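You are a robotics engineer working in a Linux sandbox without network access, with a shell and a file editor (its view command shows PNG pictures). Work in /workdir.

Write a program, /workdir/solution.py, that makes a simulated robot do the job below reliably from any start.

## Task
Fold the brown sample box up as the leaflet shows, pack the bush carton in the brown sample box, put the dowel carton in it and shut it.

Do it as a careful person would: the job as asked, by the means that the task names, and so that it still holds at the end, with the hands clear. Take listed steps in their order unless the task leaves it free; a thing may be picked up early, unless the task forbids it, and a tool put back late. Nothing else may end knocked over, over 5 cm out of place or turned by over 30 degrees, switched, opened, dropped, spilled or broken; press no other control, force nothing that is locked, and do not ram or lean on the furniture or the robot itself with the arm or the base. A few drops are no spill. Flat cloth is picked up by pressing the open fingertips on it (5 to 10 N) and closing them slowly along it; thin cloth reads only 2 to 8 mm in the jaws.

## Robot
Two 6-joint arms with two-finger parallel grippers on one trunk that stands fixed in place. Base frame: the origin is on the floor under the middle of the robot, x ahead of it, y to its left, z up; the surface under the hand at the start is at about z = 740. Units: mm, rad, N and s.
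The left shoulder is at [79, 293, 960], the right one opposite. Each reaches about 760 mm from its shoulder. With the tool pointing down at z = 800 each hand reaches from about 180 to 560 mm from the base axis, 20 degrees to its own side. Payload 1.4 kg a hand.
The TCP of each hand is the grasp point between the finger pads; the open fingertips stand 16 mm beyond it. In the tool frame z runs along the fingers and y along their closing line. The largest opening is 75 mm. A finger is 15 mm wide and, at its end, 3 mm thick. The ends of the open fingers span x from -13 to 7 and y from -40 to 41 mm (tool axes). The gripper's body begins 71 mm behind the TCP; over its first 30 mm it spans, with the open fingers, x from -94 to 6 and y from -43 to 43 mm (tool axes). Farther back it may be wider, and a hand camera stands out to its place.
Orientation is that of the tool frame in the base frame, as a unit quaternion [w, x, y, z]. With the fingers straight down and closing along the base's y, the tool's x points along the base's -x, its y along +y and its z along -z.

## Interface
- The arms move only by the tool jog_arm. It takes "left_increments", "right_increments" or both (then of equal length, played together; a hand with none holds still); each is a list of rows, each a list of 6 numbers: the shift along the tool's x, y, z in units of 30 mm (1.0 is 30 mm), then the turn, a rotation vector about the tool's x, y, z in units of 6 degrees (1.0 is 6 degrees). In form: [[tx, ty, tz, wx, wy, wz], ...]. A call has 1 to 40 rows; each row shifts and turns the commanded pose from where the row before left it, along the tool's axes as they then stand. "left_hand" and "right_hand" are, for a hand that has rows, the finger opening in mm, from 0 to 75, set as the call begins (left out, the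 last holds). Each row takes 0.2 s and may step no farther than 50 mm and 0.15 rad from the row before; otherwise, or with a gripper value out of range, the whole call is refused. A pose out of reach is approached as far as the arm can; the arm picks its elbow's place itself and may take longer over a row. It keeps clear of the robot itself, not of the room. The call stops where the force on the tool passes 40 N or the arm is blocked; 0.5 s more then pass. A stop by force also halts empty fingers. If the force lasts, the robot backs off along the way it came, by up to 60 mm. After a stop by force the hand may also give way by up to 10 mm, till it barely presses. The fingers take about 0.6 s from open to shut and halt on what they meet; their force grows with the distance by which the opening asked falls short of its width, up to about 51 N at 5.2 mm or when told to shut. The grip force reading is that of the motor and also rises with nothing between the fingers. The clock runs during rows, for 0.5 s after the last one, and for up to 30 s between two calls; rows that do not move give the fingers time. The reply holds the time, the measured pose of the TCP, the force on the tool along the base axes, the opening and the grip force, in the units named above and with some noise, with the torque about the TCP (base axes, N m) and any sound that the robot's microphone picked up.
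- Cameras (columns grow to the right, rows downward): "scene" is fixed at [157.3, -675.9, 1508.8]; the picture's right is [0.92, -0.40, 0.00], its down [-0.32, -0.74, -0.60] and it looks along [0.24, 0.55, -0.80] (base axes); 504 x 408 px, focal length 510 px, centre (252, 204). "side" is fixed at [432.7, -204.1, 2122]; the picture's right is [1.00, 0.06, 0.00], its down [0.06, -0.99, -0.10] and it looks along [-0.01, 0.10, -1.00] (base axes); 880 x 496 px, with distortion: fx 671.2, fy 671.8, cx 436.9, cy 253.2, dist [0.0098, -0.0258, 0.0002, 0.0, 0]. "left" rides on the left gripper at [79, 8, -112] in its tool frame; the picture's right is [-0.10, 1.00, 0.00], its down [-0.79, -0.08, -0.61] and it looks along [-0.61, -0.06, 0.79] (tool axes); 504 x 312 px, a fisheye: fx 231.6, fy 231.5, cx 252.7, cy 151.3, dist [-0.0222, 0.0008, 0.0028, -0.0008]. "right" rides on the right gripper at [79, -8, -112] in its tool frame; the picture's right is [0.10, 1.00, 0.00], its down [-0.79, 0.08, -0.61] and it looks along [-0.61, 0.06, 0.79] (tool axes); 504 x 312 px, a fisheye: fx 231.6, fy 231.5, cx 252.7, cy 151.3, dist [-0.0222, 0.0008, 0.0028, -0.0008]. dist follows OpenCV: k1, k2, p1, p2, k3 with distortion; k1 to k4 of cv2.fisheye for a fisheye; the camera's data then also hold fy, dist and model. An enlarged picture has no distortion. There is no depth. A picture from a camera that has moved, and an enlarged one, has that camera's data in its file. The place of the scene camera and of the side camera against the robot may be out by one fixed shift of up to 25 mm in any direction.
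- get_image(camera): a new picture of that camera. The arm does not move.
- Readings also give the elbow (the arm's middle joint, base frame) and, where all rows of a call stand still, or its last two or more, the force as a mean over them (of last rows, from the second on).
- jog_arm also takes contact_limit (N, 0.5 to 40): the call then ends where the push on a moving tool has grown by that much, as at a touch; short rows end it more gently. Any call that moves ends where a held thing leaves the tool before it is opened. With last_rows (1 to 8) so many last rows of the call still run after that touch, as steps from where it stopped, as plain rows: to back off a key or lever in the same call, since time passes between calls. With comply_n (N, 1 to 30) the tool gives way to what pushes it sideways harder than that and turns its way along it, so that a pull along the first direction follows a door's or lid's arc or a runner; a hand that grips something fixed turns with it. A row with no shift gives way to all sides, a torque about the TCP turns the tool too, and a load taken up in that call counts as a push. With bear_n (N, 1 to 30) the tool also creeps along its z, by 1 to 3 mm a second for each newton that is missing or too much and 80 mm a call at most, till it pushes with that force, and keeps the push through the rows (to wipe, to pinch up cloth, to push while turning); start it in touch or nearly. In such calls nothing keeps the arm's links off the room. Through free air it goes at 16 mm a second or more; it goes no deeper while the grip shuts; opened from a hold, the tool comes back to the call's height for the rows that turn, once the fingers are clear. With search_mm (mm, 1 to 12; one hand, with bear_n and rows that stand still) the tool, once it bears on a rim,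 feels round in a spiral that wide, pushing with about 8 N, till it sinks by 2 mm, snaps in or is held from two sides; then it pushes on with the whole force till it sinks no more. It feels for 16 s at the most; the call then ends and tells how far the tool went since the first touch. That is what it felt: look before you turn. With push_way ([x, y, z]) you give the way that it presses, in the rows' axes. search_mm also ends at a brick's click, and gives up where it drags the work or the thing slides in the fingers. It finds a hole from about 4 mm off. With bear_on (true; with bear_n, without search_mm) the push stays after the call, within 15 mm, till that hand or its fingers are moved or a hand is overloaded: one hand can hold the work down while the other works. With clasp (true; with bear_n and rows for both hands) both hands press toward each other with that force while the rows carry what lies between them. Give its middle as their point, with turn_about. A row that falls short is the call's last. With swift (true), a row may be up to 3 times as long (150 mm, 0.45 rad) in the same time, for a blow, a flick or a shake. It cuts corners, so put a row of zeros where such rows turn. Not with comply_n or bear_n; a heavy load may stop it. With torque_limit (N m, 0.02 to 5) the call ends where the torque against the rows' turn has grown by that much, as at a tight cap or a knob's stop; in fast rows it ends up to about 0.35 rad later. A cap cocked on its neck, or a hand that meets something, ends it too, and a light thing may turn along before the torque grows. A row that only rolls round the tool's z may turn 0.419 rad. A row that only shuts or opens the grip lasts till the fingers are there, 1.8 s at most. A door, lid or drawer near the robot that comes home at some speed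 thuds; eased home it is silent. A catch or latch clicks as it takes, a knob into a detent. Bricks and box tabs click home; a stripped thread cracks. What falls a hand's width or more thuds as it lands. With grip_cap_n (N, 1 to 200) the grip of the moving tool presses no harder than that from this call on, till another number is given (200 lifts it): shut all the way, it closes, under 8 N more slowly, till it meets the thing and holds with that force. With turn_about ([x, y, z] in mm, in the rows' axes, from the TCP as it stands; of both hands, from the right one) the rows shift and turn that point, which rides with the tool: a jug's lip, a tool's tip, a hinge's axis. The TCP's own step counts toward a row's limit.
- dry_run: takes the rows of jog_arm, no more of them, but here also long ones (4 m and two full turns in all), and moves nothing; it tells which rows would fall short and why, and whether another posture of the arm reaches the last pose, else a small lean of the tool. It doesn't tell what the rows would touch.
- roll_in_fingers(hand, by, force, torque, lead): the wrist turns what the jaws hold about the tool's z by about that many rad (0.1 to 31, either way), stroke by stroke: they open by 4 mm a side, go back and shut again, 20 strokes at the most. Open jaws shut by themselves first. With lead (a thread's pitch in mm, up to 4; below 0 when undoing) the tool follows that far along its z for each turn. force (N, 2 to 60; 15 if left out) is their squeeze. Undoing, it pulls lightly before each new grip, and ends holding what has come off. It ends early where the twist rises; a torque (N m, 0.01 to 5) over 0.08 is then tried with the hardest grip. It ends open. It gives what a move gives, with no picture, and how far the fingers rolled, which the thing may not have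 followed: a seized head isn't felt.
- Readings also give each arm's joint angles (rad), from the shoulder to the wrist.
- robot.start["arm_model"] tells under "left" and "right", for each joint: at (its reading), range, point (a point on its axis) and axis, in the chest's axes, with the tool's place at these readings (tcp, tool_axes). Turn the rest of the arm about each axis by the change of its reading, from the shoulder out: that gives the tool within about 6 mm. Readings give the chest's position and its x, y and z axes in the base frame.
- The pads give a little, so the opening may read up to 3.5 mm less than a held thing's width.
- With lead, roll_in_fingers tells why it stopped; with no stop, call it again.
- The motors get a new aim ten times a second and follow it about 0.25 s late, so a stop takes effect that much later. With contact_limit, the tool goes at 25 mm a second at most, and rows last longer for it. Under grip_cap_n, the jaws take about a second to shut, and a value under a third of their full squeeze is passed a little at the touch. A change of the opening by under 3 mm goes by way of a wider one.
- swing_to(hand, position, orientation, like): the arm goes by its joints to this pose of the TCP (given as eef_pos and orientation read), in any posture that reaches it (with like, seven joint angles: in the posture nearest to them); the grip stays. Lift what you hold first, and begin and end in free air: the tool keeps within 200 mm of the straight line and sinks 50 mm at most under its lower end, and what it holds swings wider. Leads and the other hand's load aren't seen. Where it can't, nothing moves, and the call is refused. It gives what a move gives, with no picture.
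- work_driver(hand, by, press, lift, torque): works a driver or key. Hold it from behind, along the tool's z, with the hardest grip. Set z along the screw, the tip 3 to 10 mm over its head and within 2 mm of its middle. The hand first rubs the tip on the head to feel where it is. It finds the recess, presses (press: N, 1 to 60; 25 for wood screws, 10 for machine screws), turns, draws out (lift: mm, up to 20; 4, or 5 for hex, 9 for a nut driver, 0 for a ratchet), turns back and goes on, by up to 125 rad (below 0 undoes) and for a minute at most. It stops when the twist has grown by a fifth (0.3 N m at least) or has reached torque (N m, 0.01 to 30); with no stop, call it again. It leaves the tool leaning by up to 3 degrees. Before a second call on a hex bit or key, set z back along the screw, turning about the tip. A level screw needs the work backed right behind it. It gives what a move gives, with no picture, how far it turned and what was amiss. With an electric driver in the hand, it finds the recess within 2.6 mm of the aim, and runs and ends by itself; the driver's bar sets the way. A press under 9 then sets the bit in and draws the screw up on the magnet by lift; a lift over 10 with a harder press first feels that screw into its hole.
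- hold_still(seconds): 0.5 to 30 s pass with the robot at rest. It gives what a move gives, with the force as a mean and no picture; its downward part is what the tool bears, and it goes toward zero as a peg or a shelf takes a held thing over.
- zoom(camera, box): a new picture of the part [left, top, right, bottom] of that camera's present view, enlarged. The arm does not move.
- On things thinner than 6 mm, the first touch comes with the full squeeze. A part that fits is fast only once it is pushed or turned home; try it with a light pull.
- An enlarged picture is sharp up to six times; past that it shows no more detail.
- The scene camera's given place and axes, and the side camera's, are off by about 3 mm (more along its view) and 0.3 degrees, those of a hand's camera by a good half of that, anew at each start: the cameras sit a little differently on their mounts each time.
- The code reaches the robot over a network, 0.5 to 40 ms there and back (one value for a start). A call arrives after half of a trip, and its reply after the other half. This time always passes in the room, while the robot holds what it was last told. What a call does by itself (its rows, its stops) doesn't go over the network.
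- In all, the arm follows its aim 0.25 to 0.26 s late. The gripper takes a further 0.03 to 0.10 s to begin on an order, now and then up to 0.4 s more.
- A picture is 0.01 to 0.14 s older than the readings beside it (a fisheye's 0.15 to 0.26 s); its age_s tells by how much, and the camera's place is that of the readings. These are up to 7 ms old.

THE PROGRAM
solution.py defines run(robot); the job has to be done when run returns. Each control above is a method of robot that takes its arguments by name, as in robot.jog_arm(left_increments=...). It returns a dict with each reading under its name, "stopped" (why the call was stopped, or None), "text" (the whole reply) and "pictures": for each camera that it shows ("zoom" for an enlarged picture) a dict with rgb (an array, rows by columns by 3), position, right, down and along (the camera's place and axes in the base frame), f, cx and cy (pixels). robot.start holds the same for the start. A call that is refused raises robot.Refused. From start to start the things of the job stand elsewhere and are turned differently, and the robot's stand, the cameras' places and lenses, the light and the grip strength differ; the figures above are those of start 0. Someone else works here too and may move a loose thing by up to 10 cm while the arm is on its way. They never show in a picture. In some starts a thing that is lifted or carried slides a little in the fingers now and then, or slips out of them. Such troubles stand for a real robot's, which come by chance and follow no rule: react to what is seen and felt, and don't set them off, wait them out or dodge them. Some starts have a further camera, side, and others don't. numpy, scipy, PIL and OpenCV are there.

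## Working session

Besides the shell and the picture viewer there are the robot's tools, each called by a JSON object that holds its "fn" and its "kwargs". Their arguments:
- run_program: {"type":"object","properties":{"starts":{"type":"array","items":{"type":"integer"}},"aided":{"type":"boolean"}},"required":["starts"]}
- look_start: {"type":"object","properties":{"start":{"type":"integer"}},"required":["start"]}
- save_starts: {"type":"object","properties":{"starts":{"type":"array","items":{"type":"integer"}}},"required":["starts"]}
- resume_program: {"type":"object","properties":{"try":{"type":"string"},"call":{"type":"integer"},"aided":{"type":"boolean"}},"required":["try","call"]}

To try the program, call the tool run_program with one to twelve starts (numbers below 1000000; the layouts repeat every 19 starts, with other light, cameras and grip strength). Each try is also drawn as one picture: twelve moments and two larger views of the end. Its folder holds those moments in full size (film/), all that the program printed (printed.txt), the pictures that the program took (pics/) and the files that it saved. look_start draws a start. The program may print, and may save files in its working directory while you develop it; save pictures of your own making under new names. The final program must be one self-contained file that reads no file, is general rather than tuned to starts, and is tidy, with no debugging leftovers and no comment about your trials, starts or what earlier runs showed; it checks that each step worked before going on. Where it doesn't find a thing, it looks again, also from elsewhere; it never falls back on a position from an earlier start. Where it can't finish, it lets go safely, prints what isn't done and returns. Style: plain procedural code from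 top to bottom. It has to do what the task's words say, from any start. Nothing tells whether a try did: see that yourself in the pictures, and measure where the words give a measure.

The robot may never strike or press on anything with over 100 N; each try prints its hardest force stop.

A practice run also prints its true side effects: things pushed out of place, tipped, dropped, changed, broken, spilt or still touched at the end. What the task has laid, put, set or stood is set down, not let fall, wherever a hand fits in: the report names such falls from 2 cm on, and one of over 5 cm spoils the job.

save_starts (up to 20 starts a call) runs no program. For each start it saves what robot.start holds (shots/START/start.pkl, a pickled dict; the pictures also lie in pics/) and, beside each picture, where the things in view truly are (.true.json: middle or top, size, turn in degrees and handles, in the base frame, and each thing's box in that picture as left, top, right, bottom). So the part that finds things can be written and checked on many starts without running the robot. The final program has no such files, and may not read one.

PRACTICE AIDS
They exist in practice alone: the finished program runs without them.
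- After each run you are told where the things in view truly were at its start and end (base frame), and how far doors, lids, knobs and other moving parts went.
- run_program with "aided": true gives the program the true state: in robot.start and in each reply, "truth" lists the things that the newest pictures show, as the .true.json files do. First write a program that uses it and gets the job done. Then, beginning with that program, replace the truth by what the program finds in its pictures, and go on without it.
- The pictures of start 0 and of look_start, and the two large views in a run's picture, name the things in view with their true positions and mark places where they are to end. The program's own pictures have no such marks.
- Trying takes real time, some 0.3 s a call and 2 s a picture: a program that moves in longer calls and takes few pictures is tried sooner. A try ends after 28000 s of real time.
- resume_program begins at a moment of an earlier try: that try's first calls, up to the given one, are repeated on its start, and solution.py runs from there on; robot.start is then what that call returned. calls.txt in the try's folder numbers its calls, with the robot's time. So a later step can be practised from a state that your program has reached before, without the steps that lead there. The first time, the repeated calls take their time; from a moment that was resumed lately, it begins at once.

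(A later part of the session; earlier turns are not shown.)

View /workdir/dev/v/a.png

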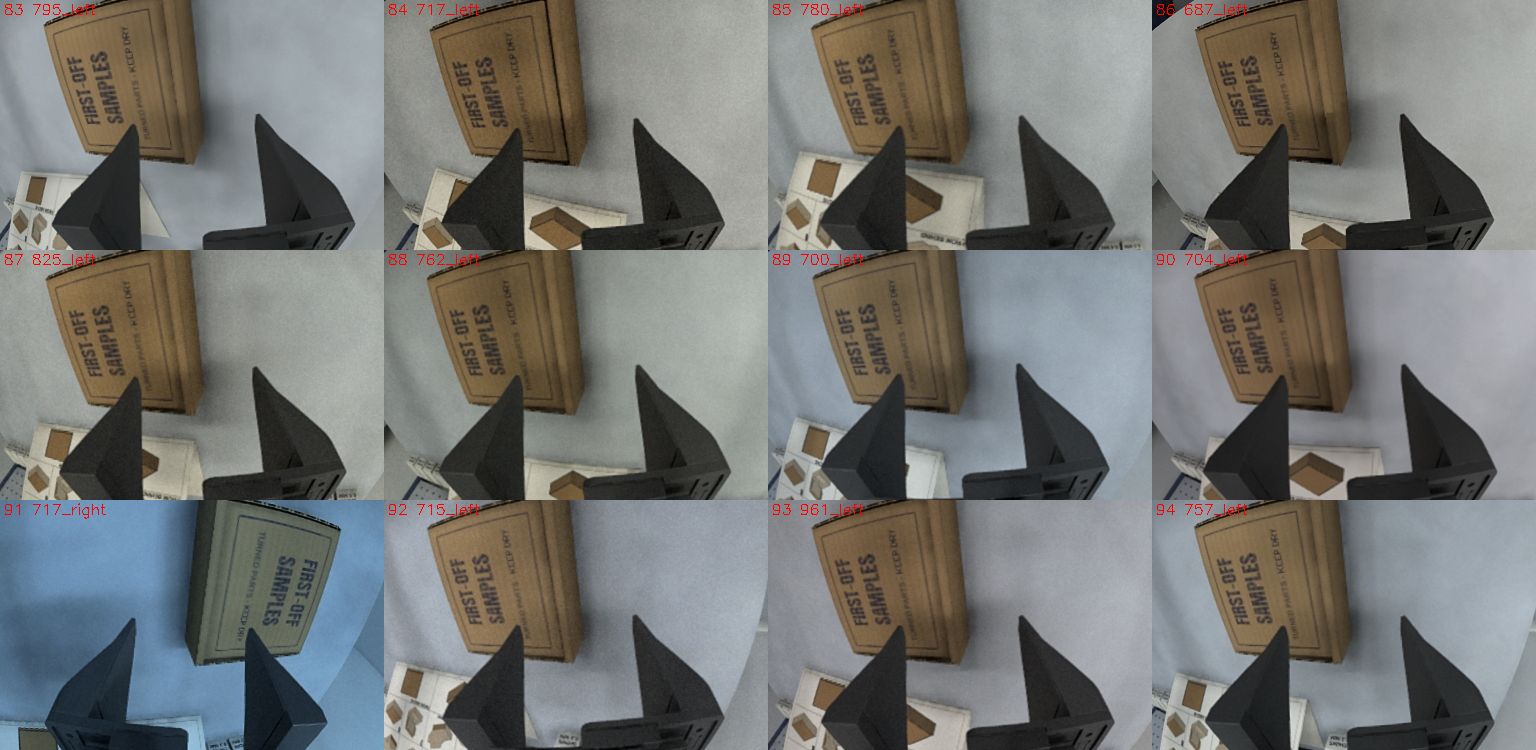

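```bash
cd /workdir; cmp solution.py dev/keep/solution_089.py && echo same; python3 -m py_compile solution.py && echo compiles; wc -l solution.py; grep -nE "open\(|truth|pickle|imwrite|\.save\(" solution.py | head; grep -n "#" solution.py | head -40
```

```text
same
compiles
1686 solution.py
27:# Spread of an arm's errors: joint zeros, place of its foot, sag, place and turn of its camera.
43:# The blank. name: (panel it hangs on, point on the crease, direction of the crease, outline)
64:# ---------------------------------------------------------------- geometry
146:# ---------------------------------------------------------------- the arms
446:# ---------------------------------------------------------------- seeing
697:# ---------------------------------------------------------------- getting ready
699:# Views of the whole table, the left hand's mirrored for the right: x, y, z, turn, pitch, roll.
702:# Views of the blank at its first station, for both hands alike: x, z, turn, pitch, roll.
705:# Places of the box (x, y, yaw) that keep the work within reach and clear of the robot and the leaflet.
1095:# ---------------------------------------------------------------- folding
1096:# A crease that is held at an angle springs back to about 0.63 * (angle - 10), so each panel is folded too far.
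1098:# Panels that are raised from the table. name: (hand, width, places along the crease and sides for the camera)
1105:# The left hand's way across the front wall's crease; the lean lets the gripper's body bear on the wall.
1432:# ---------------------------------------------------------------- packing and shutting
1647:# ---------------------------------------------------------------- the job
```

```bash
cd /workdir; ls; ls dev dev/keep | head -150; ls start0/pics; sed -n 1,62p solution.py
```

```text
__pycache__
dev
pics
runs
shots
solution.py
start0
dev:
__pycache__
cal0.pkl
cal1.py
cal2.py
cal_0.pkl
coll.pkl
coll.py
cov.py
ed.py
fric.py
full.py
geo.py
keep
kin.py
le.py
lib.py
lifts.py
lt.py
m.py
mc.py
mc2.py
mock.py
mock2.py
mock3.py
off.py
ops.py
ortho0.py
parts
reach.py
reach2.py
relook.py
sh.py
sheet.py
show.py
sl.py
st.py
t1.py
t2.py
t3.py
t4.py
t5.py
t6.py
t7.py
t_ear.py
tr.py
true_poses.npy
um.py
v
vis0.py
viz.py
wrap.py

dev/keep:
parts_075
parts_080
parts_082
parts_087
parts_088
solution_076.py
solution_082.py
solution_089.py
000_left.json
000_left.png
000_right.json
000_right.png
000_scene.json
000_scene.png
000_side.json
000_side.png
"""Fold the brown sample box, pack the bush carton and the dowel carton in it, and shut it.

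Lengths are in mm, forces in N, hinge and tool angles in degrees, joint angles in rad.
The box frame lies on the table under the middle of the base: +y toward the lid, +x toward the robot.
The steps are written for a lid that points to the robot's right. If it points to the left, readings
and orders are mirrored (S.side = -1), so that the hands swap their parts.
"""
import re
from itertools import accumulate, product
from types import SimpleNamespace

import cv2
import numpy as np
from scipy.optimize import least_squares
from scipy.spatial.transform import Rotation

S = SimpleNamespace()
TABLE = 740
HANDS = ('left', 'right')
OTHER = {'left': 'right', 'right': 'left'}
JOINTS = [0, 1, 3, 4, 5, 6]
STIFFNESS = np.array([80, 80, 80, 10, 10, 10.0])
TIP = (0, 0, 16)
CAMERA = (84, 0, -118)
FULL_GRIP = 200

# Spread of an arm's errors: joint zeros, place of its foot, sag, place and turn of its camera.
ARM_SPREAD = np.r_[[.015] * 3, [.045] * 3, [15] * 3, .0003, .001, .001, [.005] * 3, [1.5] * 3, [.003] * 3]

SIDES = ('near side', 'far side')
CARTONS = {'bush': (85, 48, 17), 'dowel': (75, 46, 17)}
SIDE = np.array([(91.5, -73.8), (146.8, -73.8), (146.8, 73.8), (91.5, 73.8)])
EAR = np.array([(94.6, 73.3), (144.8, 73.3), (144.8, 112.5), (135, 133.2), (94.6, 133.2)])
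WING = np.array([(87, 138.2), (93.5, 139.8), (100.5, 143.3), (109, 150), (117, 158.3), (126, 172.5),
                 (134.2, 189.5), (134.2, 249.6), (87, 268.3)])


def whole(half):
    """The outline whose half at +x is given."""
    return np.r_[half, np.array(half)[::-1] * (-1, 1)]


# The blank. name: (panel it hangs on, point on the crease, direction of the crease, outline)
PANELS = {
    'base': (None, (0, 0), (1, 0), whole([(91.5, -76.5), (91.5, 76.5)])),
    'near side': ('base', (91.5, 0), (0, -1), SIDE),
    'far side': ('base', (-91.5, 0), (0, 1), SIDE[::-1] * (-1, 1)),
    'near front ear': ('near side', (0, -73.3), (-1, 0), EAR[::-1] * (1, -1)),
    'far front ear': ('far side', (0, -73.3), (-1, 0), -EAR),
    'near back ear': ('near side', (0, 73.3), (1, 0), EAR),
    'far back ear': ('far side', (0, 73.3), (1, 0), EAR[::-1] * (-1, 1)),
    'front': ('base', (0, -76.5), (-1, 0), whole([(92.8, -132.2), (92.8, -76.5)])),
    'top': ('front', (0, -131.5), (-1, 0), whole([(88.7, -138.4), (88.7, -131.5)])),
    'inner': ('top', (0, -138.4), (-1, 0), whole([(33, -192.1), (34.7, -195), (65.8, -195), (67.5, -192.1),
                                                  (86, -192.1), (88.6, -138.4)])),
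    'back': ('base', (0, 76.5), (1, 0), whole([(91.5, 76.5), (91.5, 132.2)])),
    'lid': ('back', (0, 131.7), (1, 0), whole([(87.7, 131.7), (87.7, 275)])),
    'near wing': ('lid', (87, 0), (0, -1), WING),
    'far wing': ('lid', (-87, 0), (0, 1), WING[::-1] * (-1, 1)),
    'flap': ('lid', (0, 274.8), (1, 0), whole([(82.3, 274.8), (70.3, 321.5)])),
}
```

```bash
cd /workdir; sed -n 1090,1440p solution.py
```

```text
        return False
    S.place = calibrate(S.sets + [(S.place, found)])
    return True


# ---------------------------------------------------------------- folding
# A crease that is held at an angle springs back to about 0.63 * (angle - 10), so each panel is folded too far.

# Panels that are raised from the table. name: (hand, width, places along the crease and sides for the camera)
CREASES = {'far side': ('right', 55.3, ((-30, 1), (-30, -1), (-10, 1), (-10, -1))),
           'near side': ('right', 55.3, ((40, 1), (40, -1), (55, 1), (55, -1))),
           'inner': ('left', 53.7, ((20, 1), (-20, -1), (0, 1), (0, -1))),
           'far wing': ('right', 47.2, ((-220, 1), (-220, -1))),
           'near wing': ('right', 47.2, ((220, 1), (220, -1))),
           'flap': ('right', 46.7, ((35, 1), (-35, -1)))}
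# The left hand's way across the front wall's crease; the lean lets the gripper's body bear on the wall.
FRONT_WAY = (-22, 48, 1)


def springs_back_to(angle):
    return 0.63 * (angle - 10)


def needed_for(rest_angle):
    return rest_angle / 0.63 + 10


def fingertips(hand, crease, way):
    """(x, z) of the inner and of the outer fingertip in the crease's frame."""
    width = reading(hand, 'width')
    return apply(inv(crease) @ where(hand), [inner_tip(way, width), inner_tip(way, -width)])[:, ::2]


def way_across(name, stances, leans=(0, 15, 25, -15)):
    """The tool's lean, its place along the crease and the camera's side, such that these stances are reached."""
    hand, _, places = CREASES[name]
    crease = crease_frame(name)
    return choose(hand, lambda *way: [astride(crease, way, *stance) for stance in stances],
                  [(lean, *place) for lean in leans for place in places])


def lift(name, leans):
    """Squeeze the panel between its edge and a fingertip anchored at the crease, and roll it up about that tip.
    The crease is stiffest at about 15 degrees; there the hand presses hardest, shoves inward and tightens."""
    hand, width, _ = CREASES[name]
    way, _ = way_across(name, [(42, 50, 0, 0, 7), (0, 63, 0, 75), (0, 60, 0, 0, 18), (25, 50, 0, 0, 11)], leans)
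    crease, angle = crease_frame(name), S.angles[name]
    extent = width * np.cos(np.radians(angle))

    def stance(*numbers):
        return astride(crease, way, *numbers)

    def both_down(x, z, press=0, share=0):
        return stance(-np.degrees(2.5 / extent), extent + 9, x, z, press, share)
    travel({hand: stance(0, extent + 9, -4, 75)[0]}, {hand: extent + 9})
    move({hand: both_down(-4, 9)}, step=15, still=1)
    trim(hand)
    move({hand: [both_down(-4, 3), both_down(-4, 2, 4)]}, step=3)
    x, z = fingertips(hand, crease, way)[0]
    move({hand: both_down(x, z, 17, 0.6)})
    for opening in extent + 1 - 3.2 * np.arange(4):
        fingers(hand, opening)
        if reading(hand, 'gripper_force') > 4:
            break
    x = fingertips(hand, crease, way)[0, 0]
    for roll, press, shove, squeeze in ((0, 20, 1, 0), (6, 20, 4, 12), (14, 20, 4, 12), (25, 17.5, 3, 11),
                                        (33, 14, 2, 9), (42, 11, 1, 6)):
        if reading(hand, 'gripper_force') < squeeze:
            opening, x = opening - 3.2, x + 1
        move({hand: stance(roll, opening + 2, x, z, press, 1, shove)}, {hand: opening}, turn=3.5)
        reached = roll + np.degrees(np.arccos(min(1, (reading(hand, 'width') + 2) / width))) - 6
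        slipped = angle < 15 and roll > 10 and reading(hand, 'gripper_force') < 1.5
        if slipped or reached > 78:
            break
    if not slipped:
        wait(3)
    x = fingertips(hand, crease, way)[0, 0]
    move({hand: stance(roll, 70, x - 5, 2.5, 4)}, {hand: 70}, still=1)
    S.bias[hand] = np.zeros(6)
    move({hand: [stance(roll, 70, x - 5, 8), stance(0.7 * roll, 70, x - 13, 20), stance(0, 70, x - 17, 80)]})
    S.angles[name] = max(angle, springs_back_to(reached))


def bend(name, most):
    """Pinch the half-raised panel upright, and roll it on over the crease as far as the arm can."""
    hand, width, _ = CREASES[name]
    crease, extent = crease_frame(name), width * np.cos(np.radians(S.angles[name]))

    def pinch(roll, depth, press=0):
        return roll, 0, -depth * np.sin(np.radians(roll)), 1.5 + depth * np.cos(np.radians(roll)), press
    for roll in most - np.arange(0, 20, 5):
        way, spare = way_across(name, [pinch(roll, 17, 6), (0, 0, extent / 2, 80), pinch(0, 15, 2),
                                       pinch(roll / 2, 16, 3)])
        if spare > -8:
            break

    def stance(*numbers):
        return astride(crease, way, *numbers)
    travel({hand: stance(0, 0, extent / 2 + 1, 82)[0]}, {hand: extent + 22})
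    move({hand: stance(0, 0, extent / 2 + 1, 16.5)}, step=15)
    move({hand: stance(*pinch(0, 15, 2))}, {hand: 0}, 15, step=5, still=4)
    move({hand: [stance(*pinch(roll / 2, 16, 3)), stance(*pinch(roll, 17, 6))]}, {hand: 0}, 25, turn=4.5)
    wait(7)
    S.angles[name] = max(S.angles[name], springs_back_to(85 + roll))
    back = min(S.angles[name] - 87, -3)
    move({hand: stance(*pinch(max(back, -15), 16, 1))}, turn=6)
    fingers(hand, 45 - back, FULL_GRIP)
    move({hand: stance(0, 0, -back / 2, 85)})


def flatten(name, angle):
    """Anchor one fingertip well inside a standing panel, and close the other finger down on it."""
    hand, width, _ = CREASES[name]
    crease, x = crease_frame(name), -width - 8
    way, _ = way_across(name, [(8, 75, x, 80), (8, 75, x, 2, 12), (30, 60, x, 2, 12)])

    def stance(*numbers):
        return astride(crease, way, *numbers)
    travel({hand: stance(6, 75, x + 12, 80)[0]}, {hand: 75})
    move({hand: [stance(6, 75, x + 12, 30), stance(8, 75, x, 10), stance(8, 75, x, 2, 12)]}, step=15)
    for roll, opening in ((10, width + 18), (13, width + 13), (21, width + 9)):
        move({hand: stance(roll, opening, x - 2, 2, 12)}, {hand: opening}, turn=4.5)
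    for opening in (width + 5, width - 5, 35, 30, 25, 21, 17, 13):
        move({hand: stance(30, opening, x - 3, 2, 12)}, {hand: opening}, turn=4.5)
        inner, outer = fingertips(hand, crease, way)
        if np.degrees(np.arctan2(outer[1] - inner[1] + 3, outer[0])) > angle - 2:
            break
    wait(7)
    S.angles[name] = max(S.angles[name], springs_back_to(angle))
    for opening in (opening + 12, opening / 2 + 43, 75):
        move({hand: stance(30, opening, x + 2, 2, 8)}, {hand: opening})
    move({hand: [stance(15, 75, x + 5, 8), stance(6, 75, x + 14, 30), stance(0, 75, x + 16, 85)]}, step=15)


def inspect(name):
    """Look at a panel from the side on which its edge stands out against the table."""
    hand = CREASES[name][0]
    stance = (0, 0, 45 if S.angles[name] < 55 else -35, 90)
    way, _ = way_across(name, [stance, (0, 60, 0, 0, 14)])
    find_box(hand, astride(crease_frame(name), way, *stance)[0], name)


def raise_panel(name, station, wanted, roll=0, least=None):
    """Work on a panel until it rests at the wanted angle, or at the least where flattening gains no more.
    roll is how far the hand may lie over."""
    rest(OTHER[CREASES[name][0]])
    aim, leans, smooth = 90, (0, 15, -15, 25), True
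    for _ in range(36):
        if not attempt(inspect, name):
            continue
        angle = S.angles[name]
        if angle >= wanted:
            return True
        if not near_station(station, 20 if smooth else 12, 5):
            bring_to(station)
            rest(OTHER[CREASES[name][0]])
            smooth = True
        elif angle < 30 or not roll:
            smooth = attempt(lift, name, leans)
            leans = leans if S.angles[name] > angle + 8 else leans[1:] + leans[:1]
        elif angle < 66:
            smooth = attempt(bend, name, roll)
        else:
            smooth = attempt(flatten, name, needed_for(aim))
            aim, wanted = min(aim + 2, 96), max(wanted - 1.5, least)
    return False


def fold_sides():
    return (raise_panel('far side', FAR_SIDE_STATION, 82, 55, 77) and bring_to(NEAR_SIDE_STATION)
            and raise_panel('near side', NEAR_SIDE_STATION, 82, 45, 77))


def hold_down(hand, T, force):
    """Press the blank on the table with the closed fingertips."""
    travel({hand: raised(T, 70)}, {hand: 0})
    move({hand: [raised(T, 8), push(T, (0, 0, -force))]}, step=20)


def lift_off(hand):
    T = S.goal[hand][0]
    move({hand: [raised(T, 4), raised(T, 70)]})


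def fold_ear(hand, name, angle):
    """Fork the ear from above and twist it round its upright crease."""
    side = PANELS[name][0]
    outward, end = np.sign(PANELS[name][3].mean(0))
    box, start, standing = on_table(*S.place), S.angles[name], S.angles[side]

    def fork(way, ear, wall=85, up=0):
        camera, pitch = way
        x, z = np.array([0, end * camera, 0]), np.array([-outward, 0, 0])
        R = spin(x=end * max(0, 20 - ear)) @ spin(z=outward * end * pitch) @ np.array([x, np.cross(z, x), z]).T
        frame = box @ panel_frames({side: wall, name: ear})[name]
        return raised(frame @ at(R, (outward * 120.8, end * (116.8 + 1.5 * camera), 1.5)), up)

    def path(*way):
        return [fork(way, start, standing, 64)] + [fork(way, a) for a in np.linspace(start, angle, 6)]
    way, _ = choose(hand, path, [(-1, 0), (1, 20), (-1, 15), (1, 30), (-1, -15), (1, 10), (-1, 30), (1, 40)])
    travel({hand: fork(way, start, standing, 64)}, {hand: 36})
    move({hand: fork(way, start, standing)}, step=20)
    fingers(hand, 4)
    move({hand: [fork(way, a) for a in np.linspace(start + 10, angle, 10)]})
    wait(7)
    S.angles[name] = springs_back_to(angle)
    move({hand: [fork(way, a) for a in np.linspace(angle - 10, S.angles[name], 5)]}, {hand: 12})
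    fingers(hand, 20)
    move({hand: fork(way, S.angles[name], up=64)})


def look_along(hand, y, z, *unsure):
    """Look at the box from over its middle line, from the hand's own end."""
    find_box(hand, on_table(*S.place) @ at(facing(90 if hand == 'right' else -90), (0, y, z)), *unsure)


def fold_ear_pair(end, hand, spot, angle):
    """Fold both ears at one end, while the other hand holds the blank at a spot near its other end."""
    holder, names = OTHER[hand], [f'near {end} ear', f'far {end} ear']

    def fold(name):
        p = apply(on_table(*S.place), spot)
        way, _ = way_to_press(holder, [p], 12, product((32, 22), (0, 35, -35)))
        hold_down(holder, leaning(holder, p, *way), 12)
        fold_ear(hand, name, angle)
        lift_off(holder)
    rest(holder)
    for _ in range(7):
        if not attempt(look_along, hand, -110 * np.sign(spot[1]), 105, *names, *SIDES):
            continue
        waiting = [name for name in names if S.angles[name] < 65]
        if not waiting:
            return True
        if near_station(FRONT_STATION, 20, 5):
            attempt(fold, waiting[0])
        else:
            bring_to(FRONT_STATION)
    return False


def fold_ears():
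    """The inner wall gets its first crease in between, while the front ears are still out of the way."""
    return (bring_to(FRONT_STATION) and fold_ear_pair('back', 'right', (0, -170, 2), 155)
            and raise_panel('inner', FRONT_STATION, 26) and fold_ear_pair('front', 'left', (0, 220, 2), 140))


def at_front(*numbers):
    return astride(crease_frame('front'), FRONT_WAY, *numbers)


def sweep_front():
    """Raise the front wall: first by the inner wall that stands up at its end, then from underneath."""
    def sweep(*spots):
        move({'left': [at_front(roll, 0, x, z, 0, 1, shove) for roll, x, z, shove in spots]}, step=12)
    sweep((-30, 132, 7, 0), (-32, 106, 7, 0), (-42, 98, 6, 0), (-42, 78, 6, 1), (-42, 68, 30, 1), (-40, 50, 52, 1),
          (-38, 33, 58, 1.5))
    wait(4)
    sweep((-42, 70, 50, 0), (-42, 90, 25, 0), (-42, 85, 7, 0), (-42, 60, 7, 0), (-42, 46, 24, 1), (-40, 31, 38, 1),
          (-34, 14, 43, 1.5), (-28, 2, 43, 2))
    wait(6)


def cage_front():
    """Fork the front wall and fold the inner wall down over the ears. False if it got away.
    It takes two strokes: a fresh crease would pull the front wall inward and so swing the ears into its way."""
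    def fork(roll):
        return at_front(-roll, 43, 8.5 - roll / 8 - 43 * np.cos(np.radians(roll)), 42 + 43 * np.sin(np.radians(roll)))
    move({'left': [at_front(-24, 0, 3, 60, 0, 1, 1), at_front(-20, 0, 0, 73, 0, 1, 1), at_front(-15, 0, -14, 80)]},
         step=10)
    move({'left': at_front(-15, 60, -14, 80)}, {'left': 60}, step=10, still=1)
    move({'left': at_front(-45, 60, -17, 80)}, turn=5)
    move({'left': fork(50)}, {'left': 43}, step=4)
    move({'left': [fork(roll) for roll in (36, 24, 12, 0)]}, turn=4)
    wait(6)
    move({'left': [fork(roll) for roll in (12, 24, 40)]}, turn=4, still=2)
    move({'left': [fork(roll) for roll in (24, 12, 0)]}, turn=4)
    for press in (4, 8, 12, 16):
        move({'left': at_front(0, 43, -37, 24, press)}, step=8, still=1)
        x, z = fingertips('left', crease_frame('front'), FRONT_WAY)[0]
        if x > -26 or z < 43:
            break
    return x < -26 and z < 54


def lock_front():
    """Squeeze the two walls together, and rock the tabs into their slots with the gripper's body on the wall."""
    def bear(force, roll=0):
        return push(at_front(roll, 10, -8.5, 15)[0], (0, 0, -force), (-90, 0, -71))
    for opening in (33, 30, 27, 27, 27):
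        move({'left': at_front(0, 10, -8.5, 13, 4)}, {'left': 0}, step=8, still=4)
        if not 12 < reading('left', 'width') < 32:
            break
        move({'left': at_front(0, opening, 3 - opening, 12, 4)}, {'left': opening}, step=8, still=2)
    heard = ''
    for _ in range(3 if 6 < reading('left', 'width') < 12 else 0):
        move({'left': bear(0)}, {'left': 7.5}, still=3)
        move({'left': bear(20)}, still=4)
        for roll in (4, -3, 6, -3, 0):
            move({'left': bear(20, roll)}, turn=3, still=2)
            heard += S.reply['text']
        move({'left': bear(20)}, {'left': 16}, still=4)
        heard += S.reply['text']
        move({'left': bear(0)})
        heard += S.reply['text']
        if heard.count('click') >= 2:
            return True
    return False


def roll_front():
    """Roll the front wall over the ears while the right hand holds the floor down. True if both tabs clicked."""
    travel({'left': at_front(-30, 0, 137, 70)[0]}, {'left': 0})
    hold_down('right', on_table(*S.place) @ at(facing(90, -42), (0, 45, 2)), 14)
    sweep_front()
    caged = cage_front()
    locked = caged and lock_front()
    move({'left': at_front(0, 60, -45, 14 if caged else 60)}, {'left': 60}, still=2)
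    move({'left': at_front(-15, 60, -45, 135)})
    lift_off('right')
    return locked


def fold_front():
    for _ in range(4):
        if bring_to(FRONT_STATION, 20, 5) and attempt(roll_front):
            S.angles.update({'near side': 89, 'far side': 89, 'near front ear': 90, 'far front ear': 90,
                             'front': 90, 'top': 80, 'inner': 100})
        else:
            S.angles.update(front=50, top=2, inner=48)
        rest('right')
        if attempt(look_along, 'left', -110, 125, 'front') and S.angles['front'] > 82:
            return True
    return False


def crease_lid():
    """The lid's wings and flap can only be creased while the lid lies on the table."""
    return (raise_panel('far wing', FRONT_STATION, 86.5, 60, 85) and bring_to(NEAR_WING_STATION)
            and raise_panel('near wing', NEAR_WING_STATION, 86.5, 46, 85) and bring_to(LID_STATION, 20, 5)
            and raise_panel('flap', LID_STATION, 38))


# ---------------------------------------------------------------- packing and shutting

def poke(y, z, roll, offset, force=(0, 0)):
    """Over the box's middle line, the hand rolled toward the front. The point that lies offset mm toward the front
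    from between the fingertips is at (y, z), and exerts the force along y and z."""
    box, tip = on_table(*S.place), (0, offset, 16)
    return push(box @ at(facing(0, 0, roll), (0, y, z), tip), box[:3, :3] @ (0, *force), tip)
```

```bash
cd /workdir; sed -n 1440,1690p solution.py
```

```text
def left_tip(offset):
    """(y, z) of that point of the left hand."""
    return apply(inv(on_table(*S.place)) @ where('left'), (0, offset, 16))[1:]


def behind_lid(back, lid, lean=45, out=115):
    """Closed fingertips on the lid's outside, so far out from its crease, with the hinges at these angles."""
    return poke(*apply(panel_frames({'back': back, 'lid': lid})['lid'], (0, 131.7 + out, 0))[1:], -lean, 3)


def on_flap(back, lid, flap):
    """(y, z) of the spot on the flap's outside on which a fingertip pushes."""
    return apply(panel_frames({'back': back, 'lid': lid, 'flap': flap})['flap'], (0, 274.8 + 27, 0))[1:]


def see_box(*unsure):
    """Look at the folded box from over its front, with the left hand."""
    rest('right')
    find_box('left', poke(-110, 125, 15, 0)[0], *unsure)


def lift_lid():
    """Hold the floor down, pinch the flap, and lift the lid by it till the back wall's crease has given way."""
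    start, flap = S.angles['back'], min(S.angles['flap'], 46)

    def pinch(back, out=22):
        frame = panel_frames({'back': back, 'flap': flap})['flap']
        return poke(*apply(frame, (0, 274.8 + out, 1.5))[1:], back + flap - 90, 0)
    travel({'right': pinch(start, 85)[0]}, {'right': 28})
    hold_down('left', poke(15, 2, 20, 0)[0], 14)
    move({'right': pinch(start)}, step=12)
    fingers('right', 0, 20)
    if reading('right', 'width') > 1:
        move({'right': [pinch(back) for back in np.linspace(start + 8, 56, 6)]}, step=15)
        wait(3)
        S.angles['back'] = springs_back_to(42)
        move({'right': [pinch(40), pinch(30), pinch(S.angles['back'])]}, step=15)
    fingers('right', 30, FULL_GRIP)
    move({'right': pinch(S.angles['back'], 85)})
    lift_off('left')


def push_back_up():
    """Hold the floor down, slip the other hand under the lid, and push the back wall upright."""
    travel({'right': poke(335, 110, -45, 3)[0]}, {'right': 0})
    hold_down('left', poke(-10, 2, 20, 0)[0], 14)
    move({'right': [poke(320, 30, -45, 3), poke(255, 25, -45, 3)]}, step=20)
    rising = [behind_lid(back, 0, 45, 125 if back < 50 else 115) for back in range(25, 80, 10)]
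    move({'right': rising + [behind_lid(85, 0, 40), behind_lid(90, 12, 35)]}, step=15)
    wait(7)
    move({'right': [behind_lid(back, 0) for back in (80, 70, 60, 50, 40)] + [poke(290, 110, -45, 3)]})
    lift_off('left')
    S.angles['back'] = springs_back_to(80)


def raise_back():
    for _ in range(8):
        if not attempt(see_box, 'back'):
            continue
        if S.angles['back'] > 33:
            return True
        if near_station(LID_STATION, 22, 6):
            attempt(push_back_up if S.angles['back'] > 10 else lift_lid)
        else:
            bring_to(LID_STATION)
    return False


def slot_in_box(x, y=-2):
    return place_of(on_table(*S.place) @ pose(spin(z=90), (x, y, 0)))


def reach_in_box(name):
    """How far the carton reaches toward the box's walls; 1 where it would begin to hinder the wings or the flap."""
    corners = (np.indices((2, 2, 1)).reshape(3, -1).T - (0.5, 0.5, 0)) * CARTONS[name]
    corners = apply(inv(on_table(*S.place)) @ on_table(*S.cartons[name]), corners)
    return abs((corners[:, :2] - (0, 6)) / (81, 65)).max()


def put_in(name, x):
    """Take a carton up, look at the box once more, and set the carton down in it, x from its middle."""
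    rest('right')
    if not holding('left'):
        options = [(way_to_carry('left', (S.cartons[name], slot_in_box(x) + (0, 0, turn)), (0, -8, 8, -14, 14)), turn)
                   for turn in (0, 180)]
        (way, spare), turn = max(options, key=lambda option: (min(option[0][1], 3), -abs(option[0][0][1])))
        if spare < 0:
            if near_station(LID_STATION, 10, 4):
                move_carton(name)
            else:
                bring_to(LID_STATION, 10, 4)
            return False
        S.carry = way, np.array([0, 0, turn])
        if not pick('left', name, way, 3 if reach_in_box(name) < 1.3 else 0):
            return False
    way, turn = S.carry
    move({'left': raised(S.goal['left'][0], TABLE + 100 - S.goal['left'][0][2, 3])})
    find_box('left', over_carton(slot_in_box(x, -45) + turn, way, 100))
    travel({'left': over_carton(slot_in_box(x) + turn, way, 80)})
    if not holding('left'):
        seek_carton(name)
        return False
    set_down('left', name, slot_in_box(x) + turn, way, 3)
    see_carton('left', name, S.goal['left'][0])
    return reach_in_box(name) < 1


def pack(name, x):
    for _ in range(8):
        if attempt(put_in, name, x):
            return True
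    return False


def pack_bush():
    return pack('bush', -35)


def pack_dowel():
    return pack('dowel', 35)


def swing_lid():
    """The left hand keeps the box from sliding while the right pushes the lid more than half shut, and holds it."""
    back, lid = S.angles['back'], S.angles['lid']
    travel({'right': poke(300, 130, -45, 3)[0], 'left': poke(-110, 70, 50, 0)[0]}, {hand: 0 for hand in HANDS})
    move({'left': [poke(-92, 50, 50, 0), poke(-80, 49, 50, 0)]}, step=10)
    move({'right': [behind_lid(a, lid) for a in np.linspace(back - 15, 85, 6)] + [behind_lid(90, max(12, lid), 35)]
          + [behind_lid(90, a, 40 - a / 4, 100) for a in (25, 40) if a > lid] + [behind_lid(90, 55, 26, 100)]}, step=15)
    move({'left': [poke(-150, 60, 50, 0), poke(-140, 170, 25, 22.5)], 'right': behind_lid(90, 55, 45, 85)})
    S.angles.update(back=90, lid=54)


def stand_behind():
    """Anchor the right fingertips on the table behind the back wall. The box will come to rest against them."""
    travel({'right': poke(70, 150, -45, 3)[0]}, {'right': 0})
    travel({'right': poke(99, 90, -18, 0)[0]})
    move({'right': poke(86, 14, -18, 0)}, step=15, still=1)
    trim('right')
    move({'right': [poke(82, 6, -18, 0), poke(82, 1, -18, 0, (0, -14))]}, step=5)
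    box = on_table(*S.place)
    S.place = place_of(box @ pose(p=(0, apply(inv(box) @ where('right'), TIP)[1] - 82, 0)))


def fold_flap_in(start):
    """Push the flap toward the lid's crease till it points behind the front wall, and lower it there.
    It is folded no farther than it must be, since only its spring will keep the lid shut."""
    for lid, flap in ((62, start + 10), (63, 74), (64, 86), (67, 97), (72, 104), (76, 106), (80, 102)):
        p = on_flap(85, lid, flap)
        y, z = ((81.3, 56.5) - p) / np.linalg.norm((81.3, 56.5) - p)
        force = 0.075 * max(0, flap - start)
        move({'left': poke(*p, 25, 22.5, (force * y + z, force * z - y))}, step=8)
        if np.linalg.norm(left_tip(22.5) - p) > 22:
            raise RuntimeError('the lid does not go down')
        trim('left', 0.8)


def tuck_lid():
    """One left fingertip folds the flap in behind the front wall; the other then presses the lid down."""
    if S.angles['back'] < 75 or S.angles['lid'] < 45:
        swing_lid()
    travel({'left': poke(-140, 170, 25, 22.5)[0]}, {'left': 45}, still=1)
    if not look('left', 'lid', 'flap') or S.angles['lid'] < 44:
        raise RuntimeError('the lid has not swung over')
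    back, lid, flap = S.angles['back'], S.angles['lid'], np.clip(S.angles['flap'], 30, 62)
    move({'left': poke(*on_flap(back, lid, flap) + (-3, 15), 25, 22.5)})
    move({'left': poke(*on_flap(back, lid + 3, flap + 7), 25, 22.5, (0, -1.5))}, step=8)
    stand_behind()
    fold_flap_in(flap)
    S.bias['left'] = np.zeros(6)
    move({'left': poke(-19, 79, 11, -22.5, (1, -3))}, step=5, turn=3.5)
    move({'left': poke(-20, 77, 8, -37.5, (0, -3))}, {'left': 75}, step=6)
    move({'left': [poke(-23, 68, 3, -37.5, (0, -4)), poke(-26, 57, 0, -37.5, (0, -8))]}, step=6, turn=3.5)
    if left_tip(-37.5)[1] > 68:
        raise RuntimeError('the flap does not go in')
    wait(10)
    S.bias['right'] = np.zeros(6)
    move({'right': [poke(83, 6, -18, 0), poke(110, 70, -22, 0)]})
    move({'left': [poke(-26, 58, 0, -37.5, (0, -2)), poke(-26, 66, 0, -37.5)]}, step=3)
    move({'left': poke(-30, 130, 4, -37.5)}, step=15)
    S.angles.update(back=90, lid=91, flap=88)


def press_lid():
    hold_down('left', poke(-45, 57, 0, 0)[0], 6)
    wait(8)
    lift_off('left')
    S.angles.update(back=90, lid=91)


def shut_box():
    for _ in range(9):
        if not attempt(see_box, 'lid', 'back', 'flap', 'lid'):
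            continue
        ajar = 180 - S.angles['back'] - S.angles['lid']
        if S.angles['back'] > 80 and ajar < 6:
            return True
        if S.angles['back'] > 80 and ajar < 14:
            attempt(press_lid)
        elif near_station(LID_STATION, 55, 12):
            attempt(tuck_lid)
        else:
            bring_to(LID_STATION)
    return False


# ---------------------------------------------------------------- the job

STEPS = ((find_blank, 'find the flat box'),
         (park_cartons, 'move the cartons out of the way'),
         (lay_out_blank, 'lay the flat box out'),
         (fold_sides, 'raise the sides'),
         (fold_ears, 'fold the ears in'),
         (fold_front, 'roll the front wall over and lock it'),
         (crease_lid, 'crease the wings and the flap'),
         (raise_back, 'raise the back wall'),
         (pack_bush, 'pack the bush carton'),
         (pack_dowel, 'pack the dowel carton'),
         (shut_box, 'shut the lid'))


def begin(robot):
    S.robot, S.reply, S.start = robot, robot.start, {key: robot.start[key] for key in ('arm_model', 'chest position')}
    S.grey, S.angles, S.held = {}, dict.fromkeys(PANELS, 0), dict.fromkeys(HANDS)
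    load_arms(1)


def put_back(hand):
    """Set a carton that is still in the fingers down where it was taken from."""
    name, way, floor = S.held[hand], *S.taken
    travel({hand: over_carton(S.cartons[name], way, 85)})
    set_down(hand, name, S.cartons[name], way, floor)


def run(robot):
    begin(robot)
    for number, (step, _) in enumerate(STEPS):
        if not attempt(step):
            print('Not done:', '; '.join(words for _, words in STEPS[number:]))
            break
    else:
        print('The box is folded, packed and shut.')
    for hand in HANDS:
        if holding(hand):
            attempt(put_back, hand)
        attempt(rest, hand)
```

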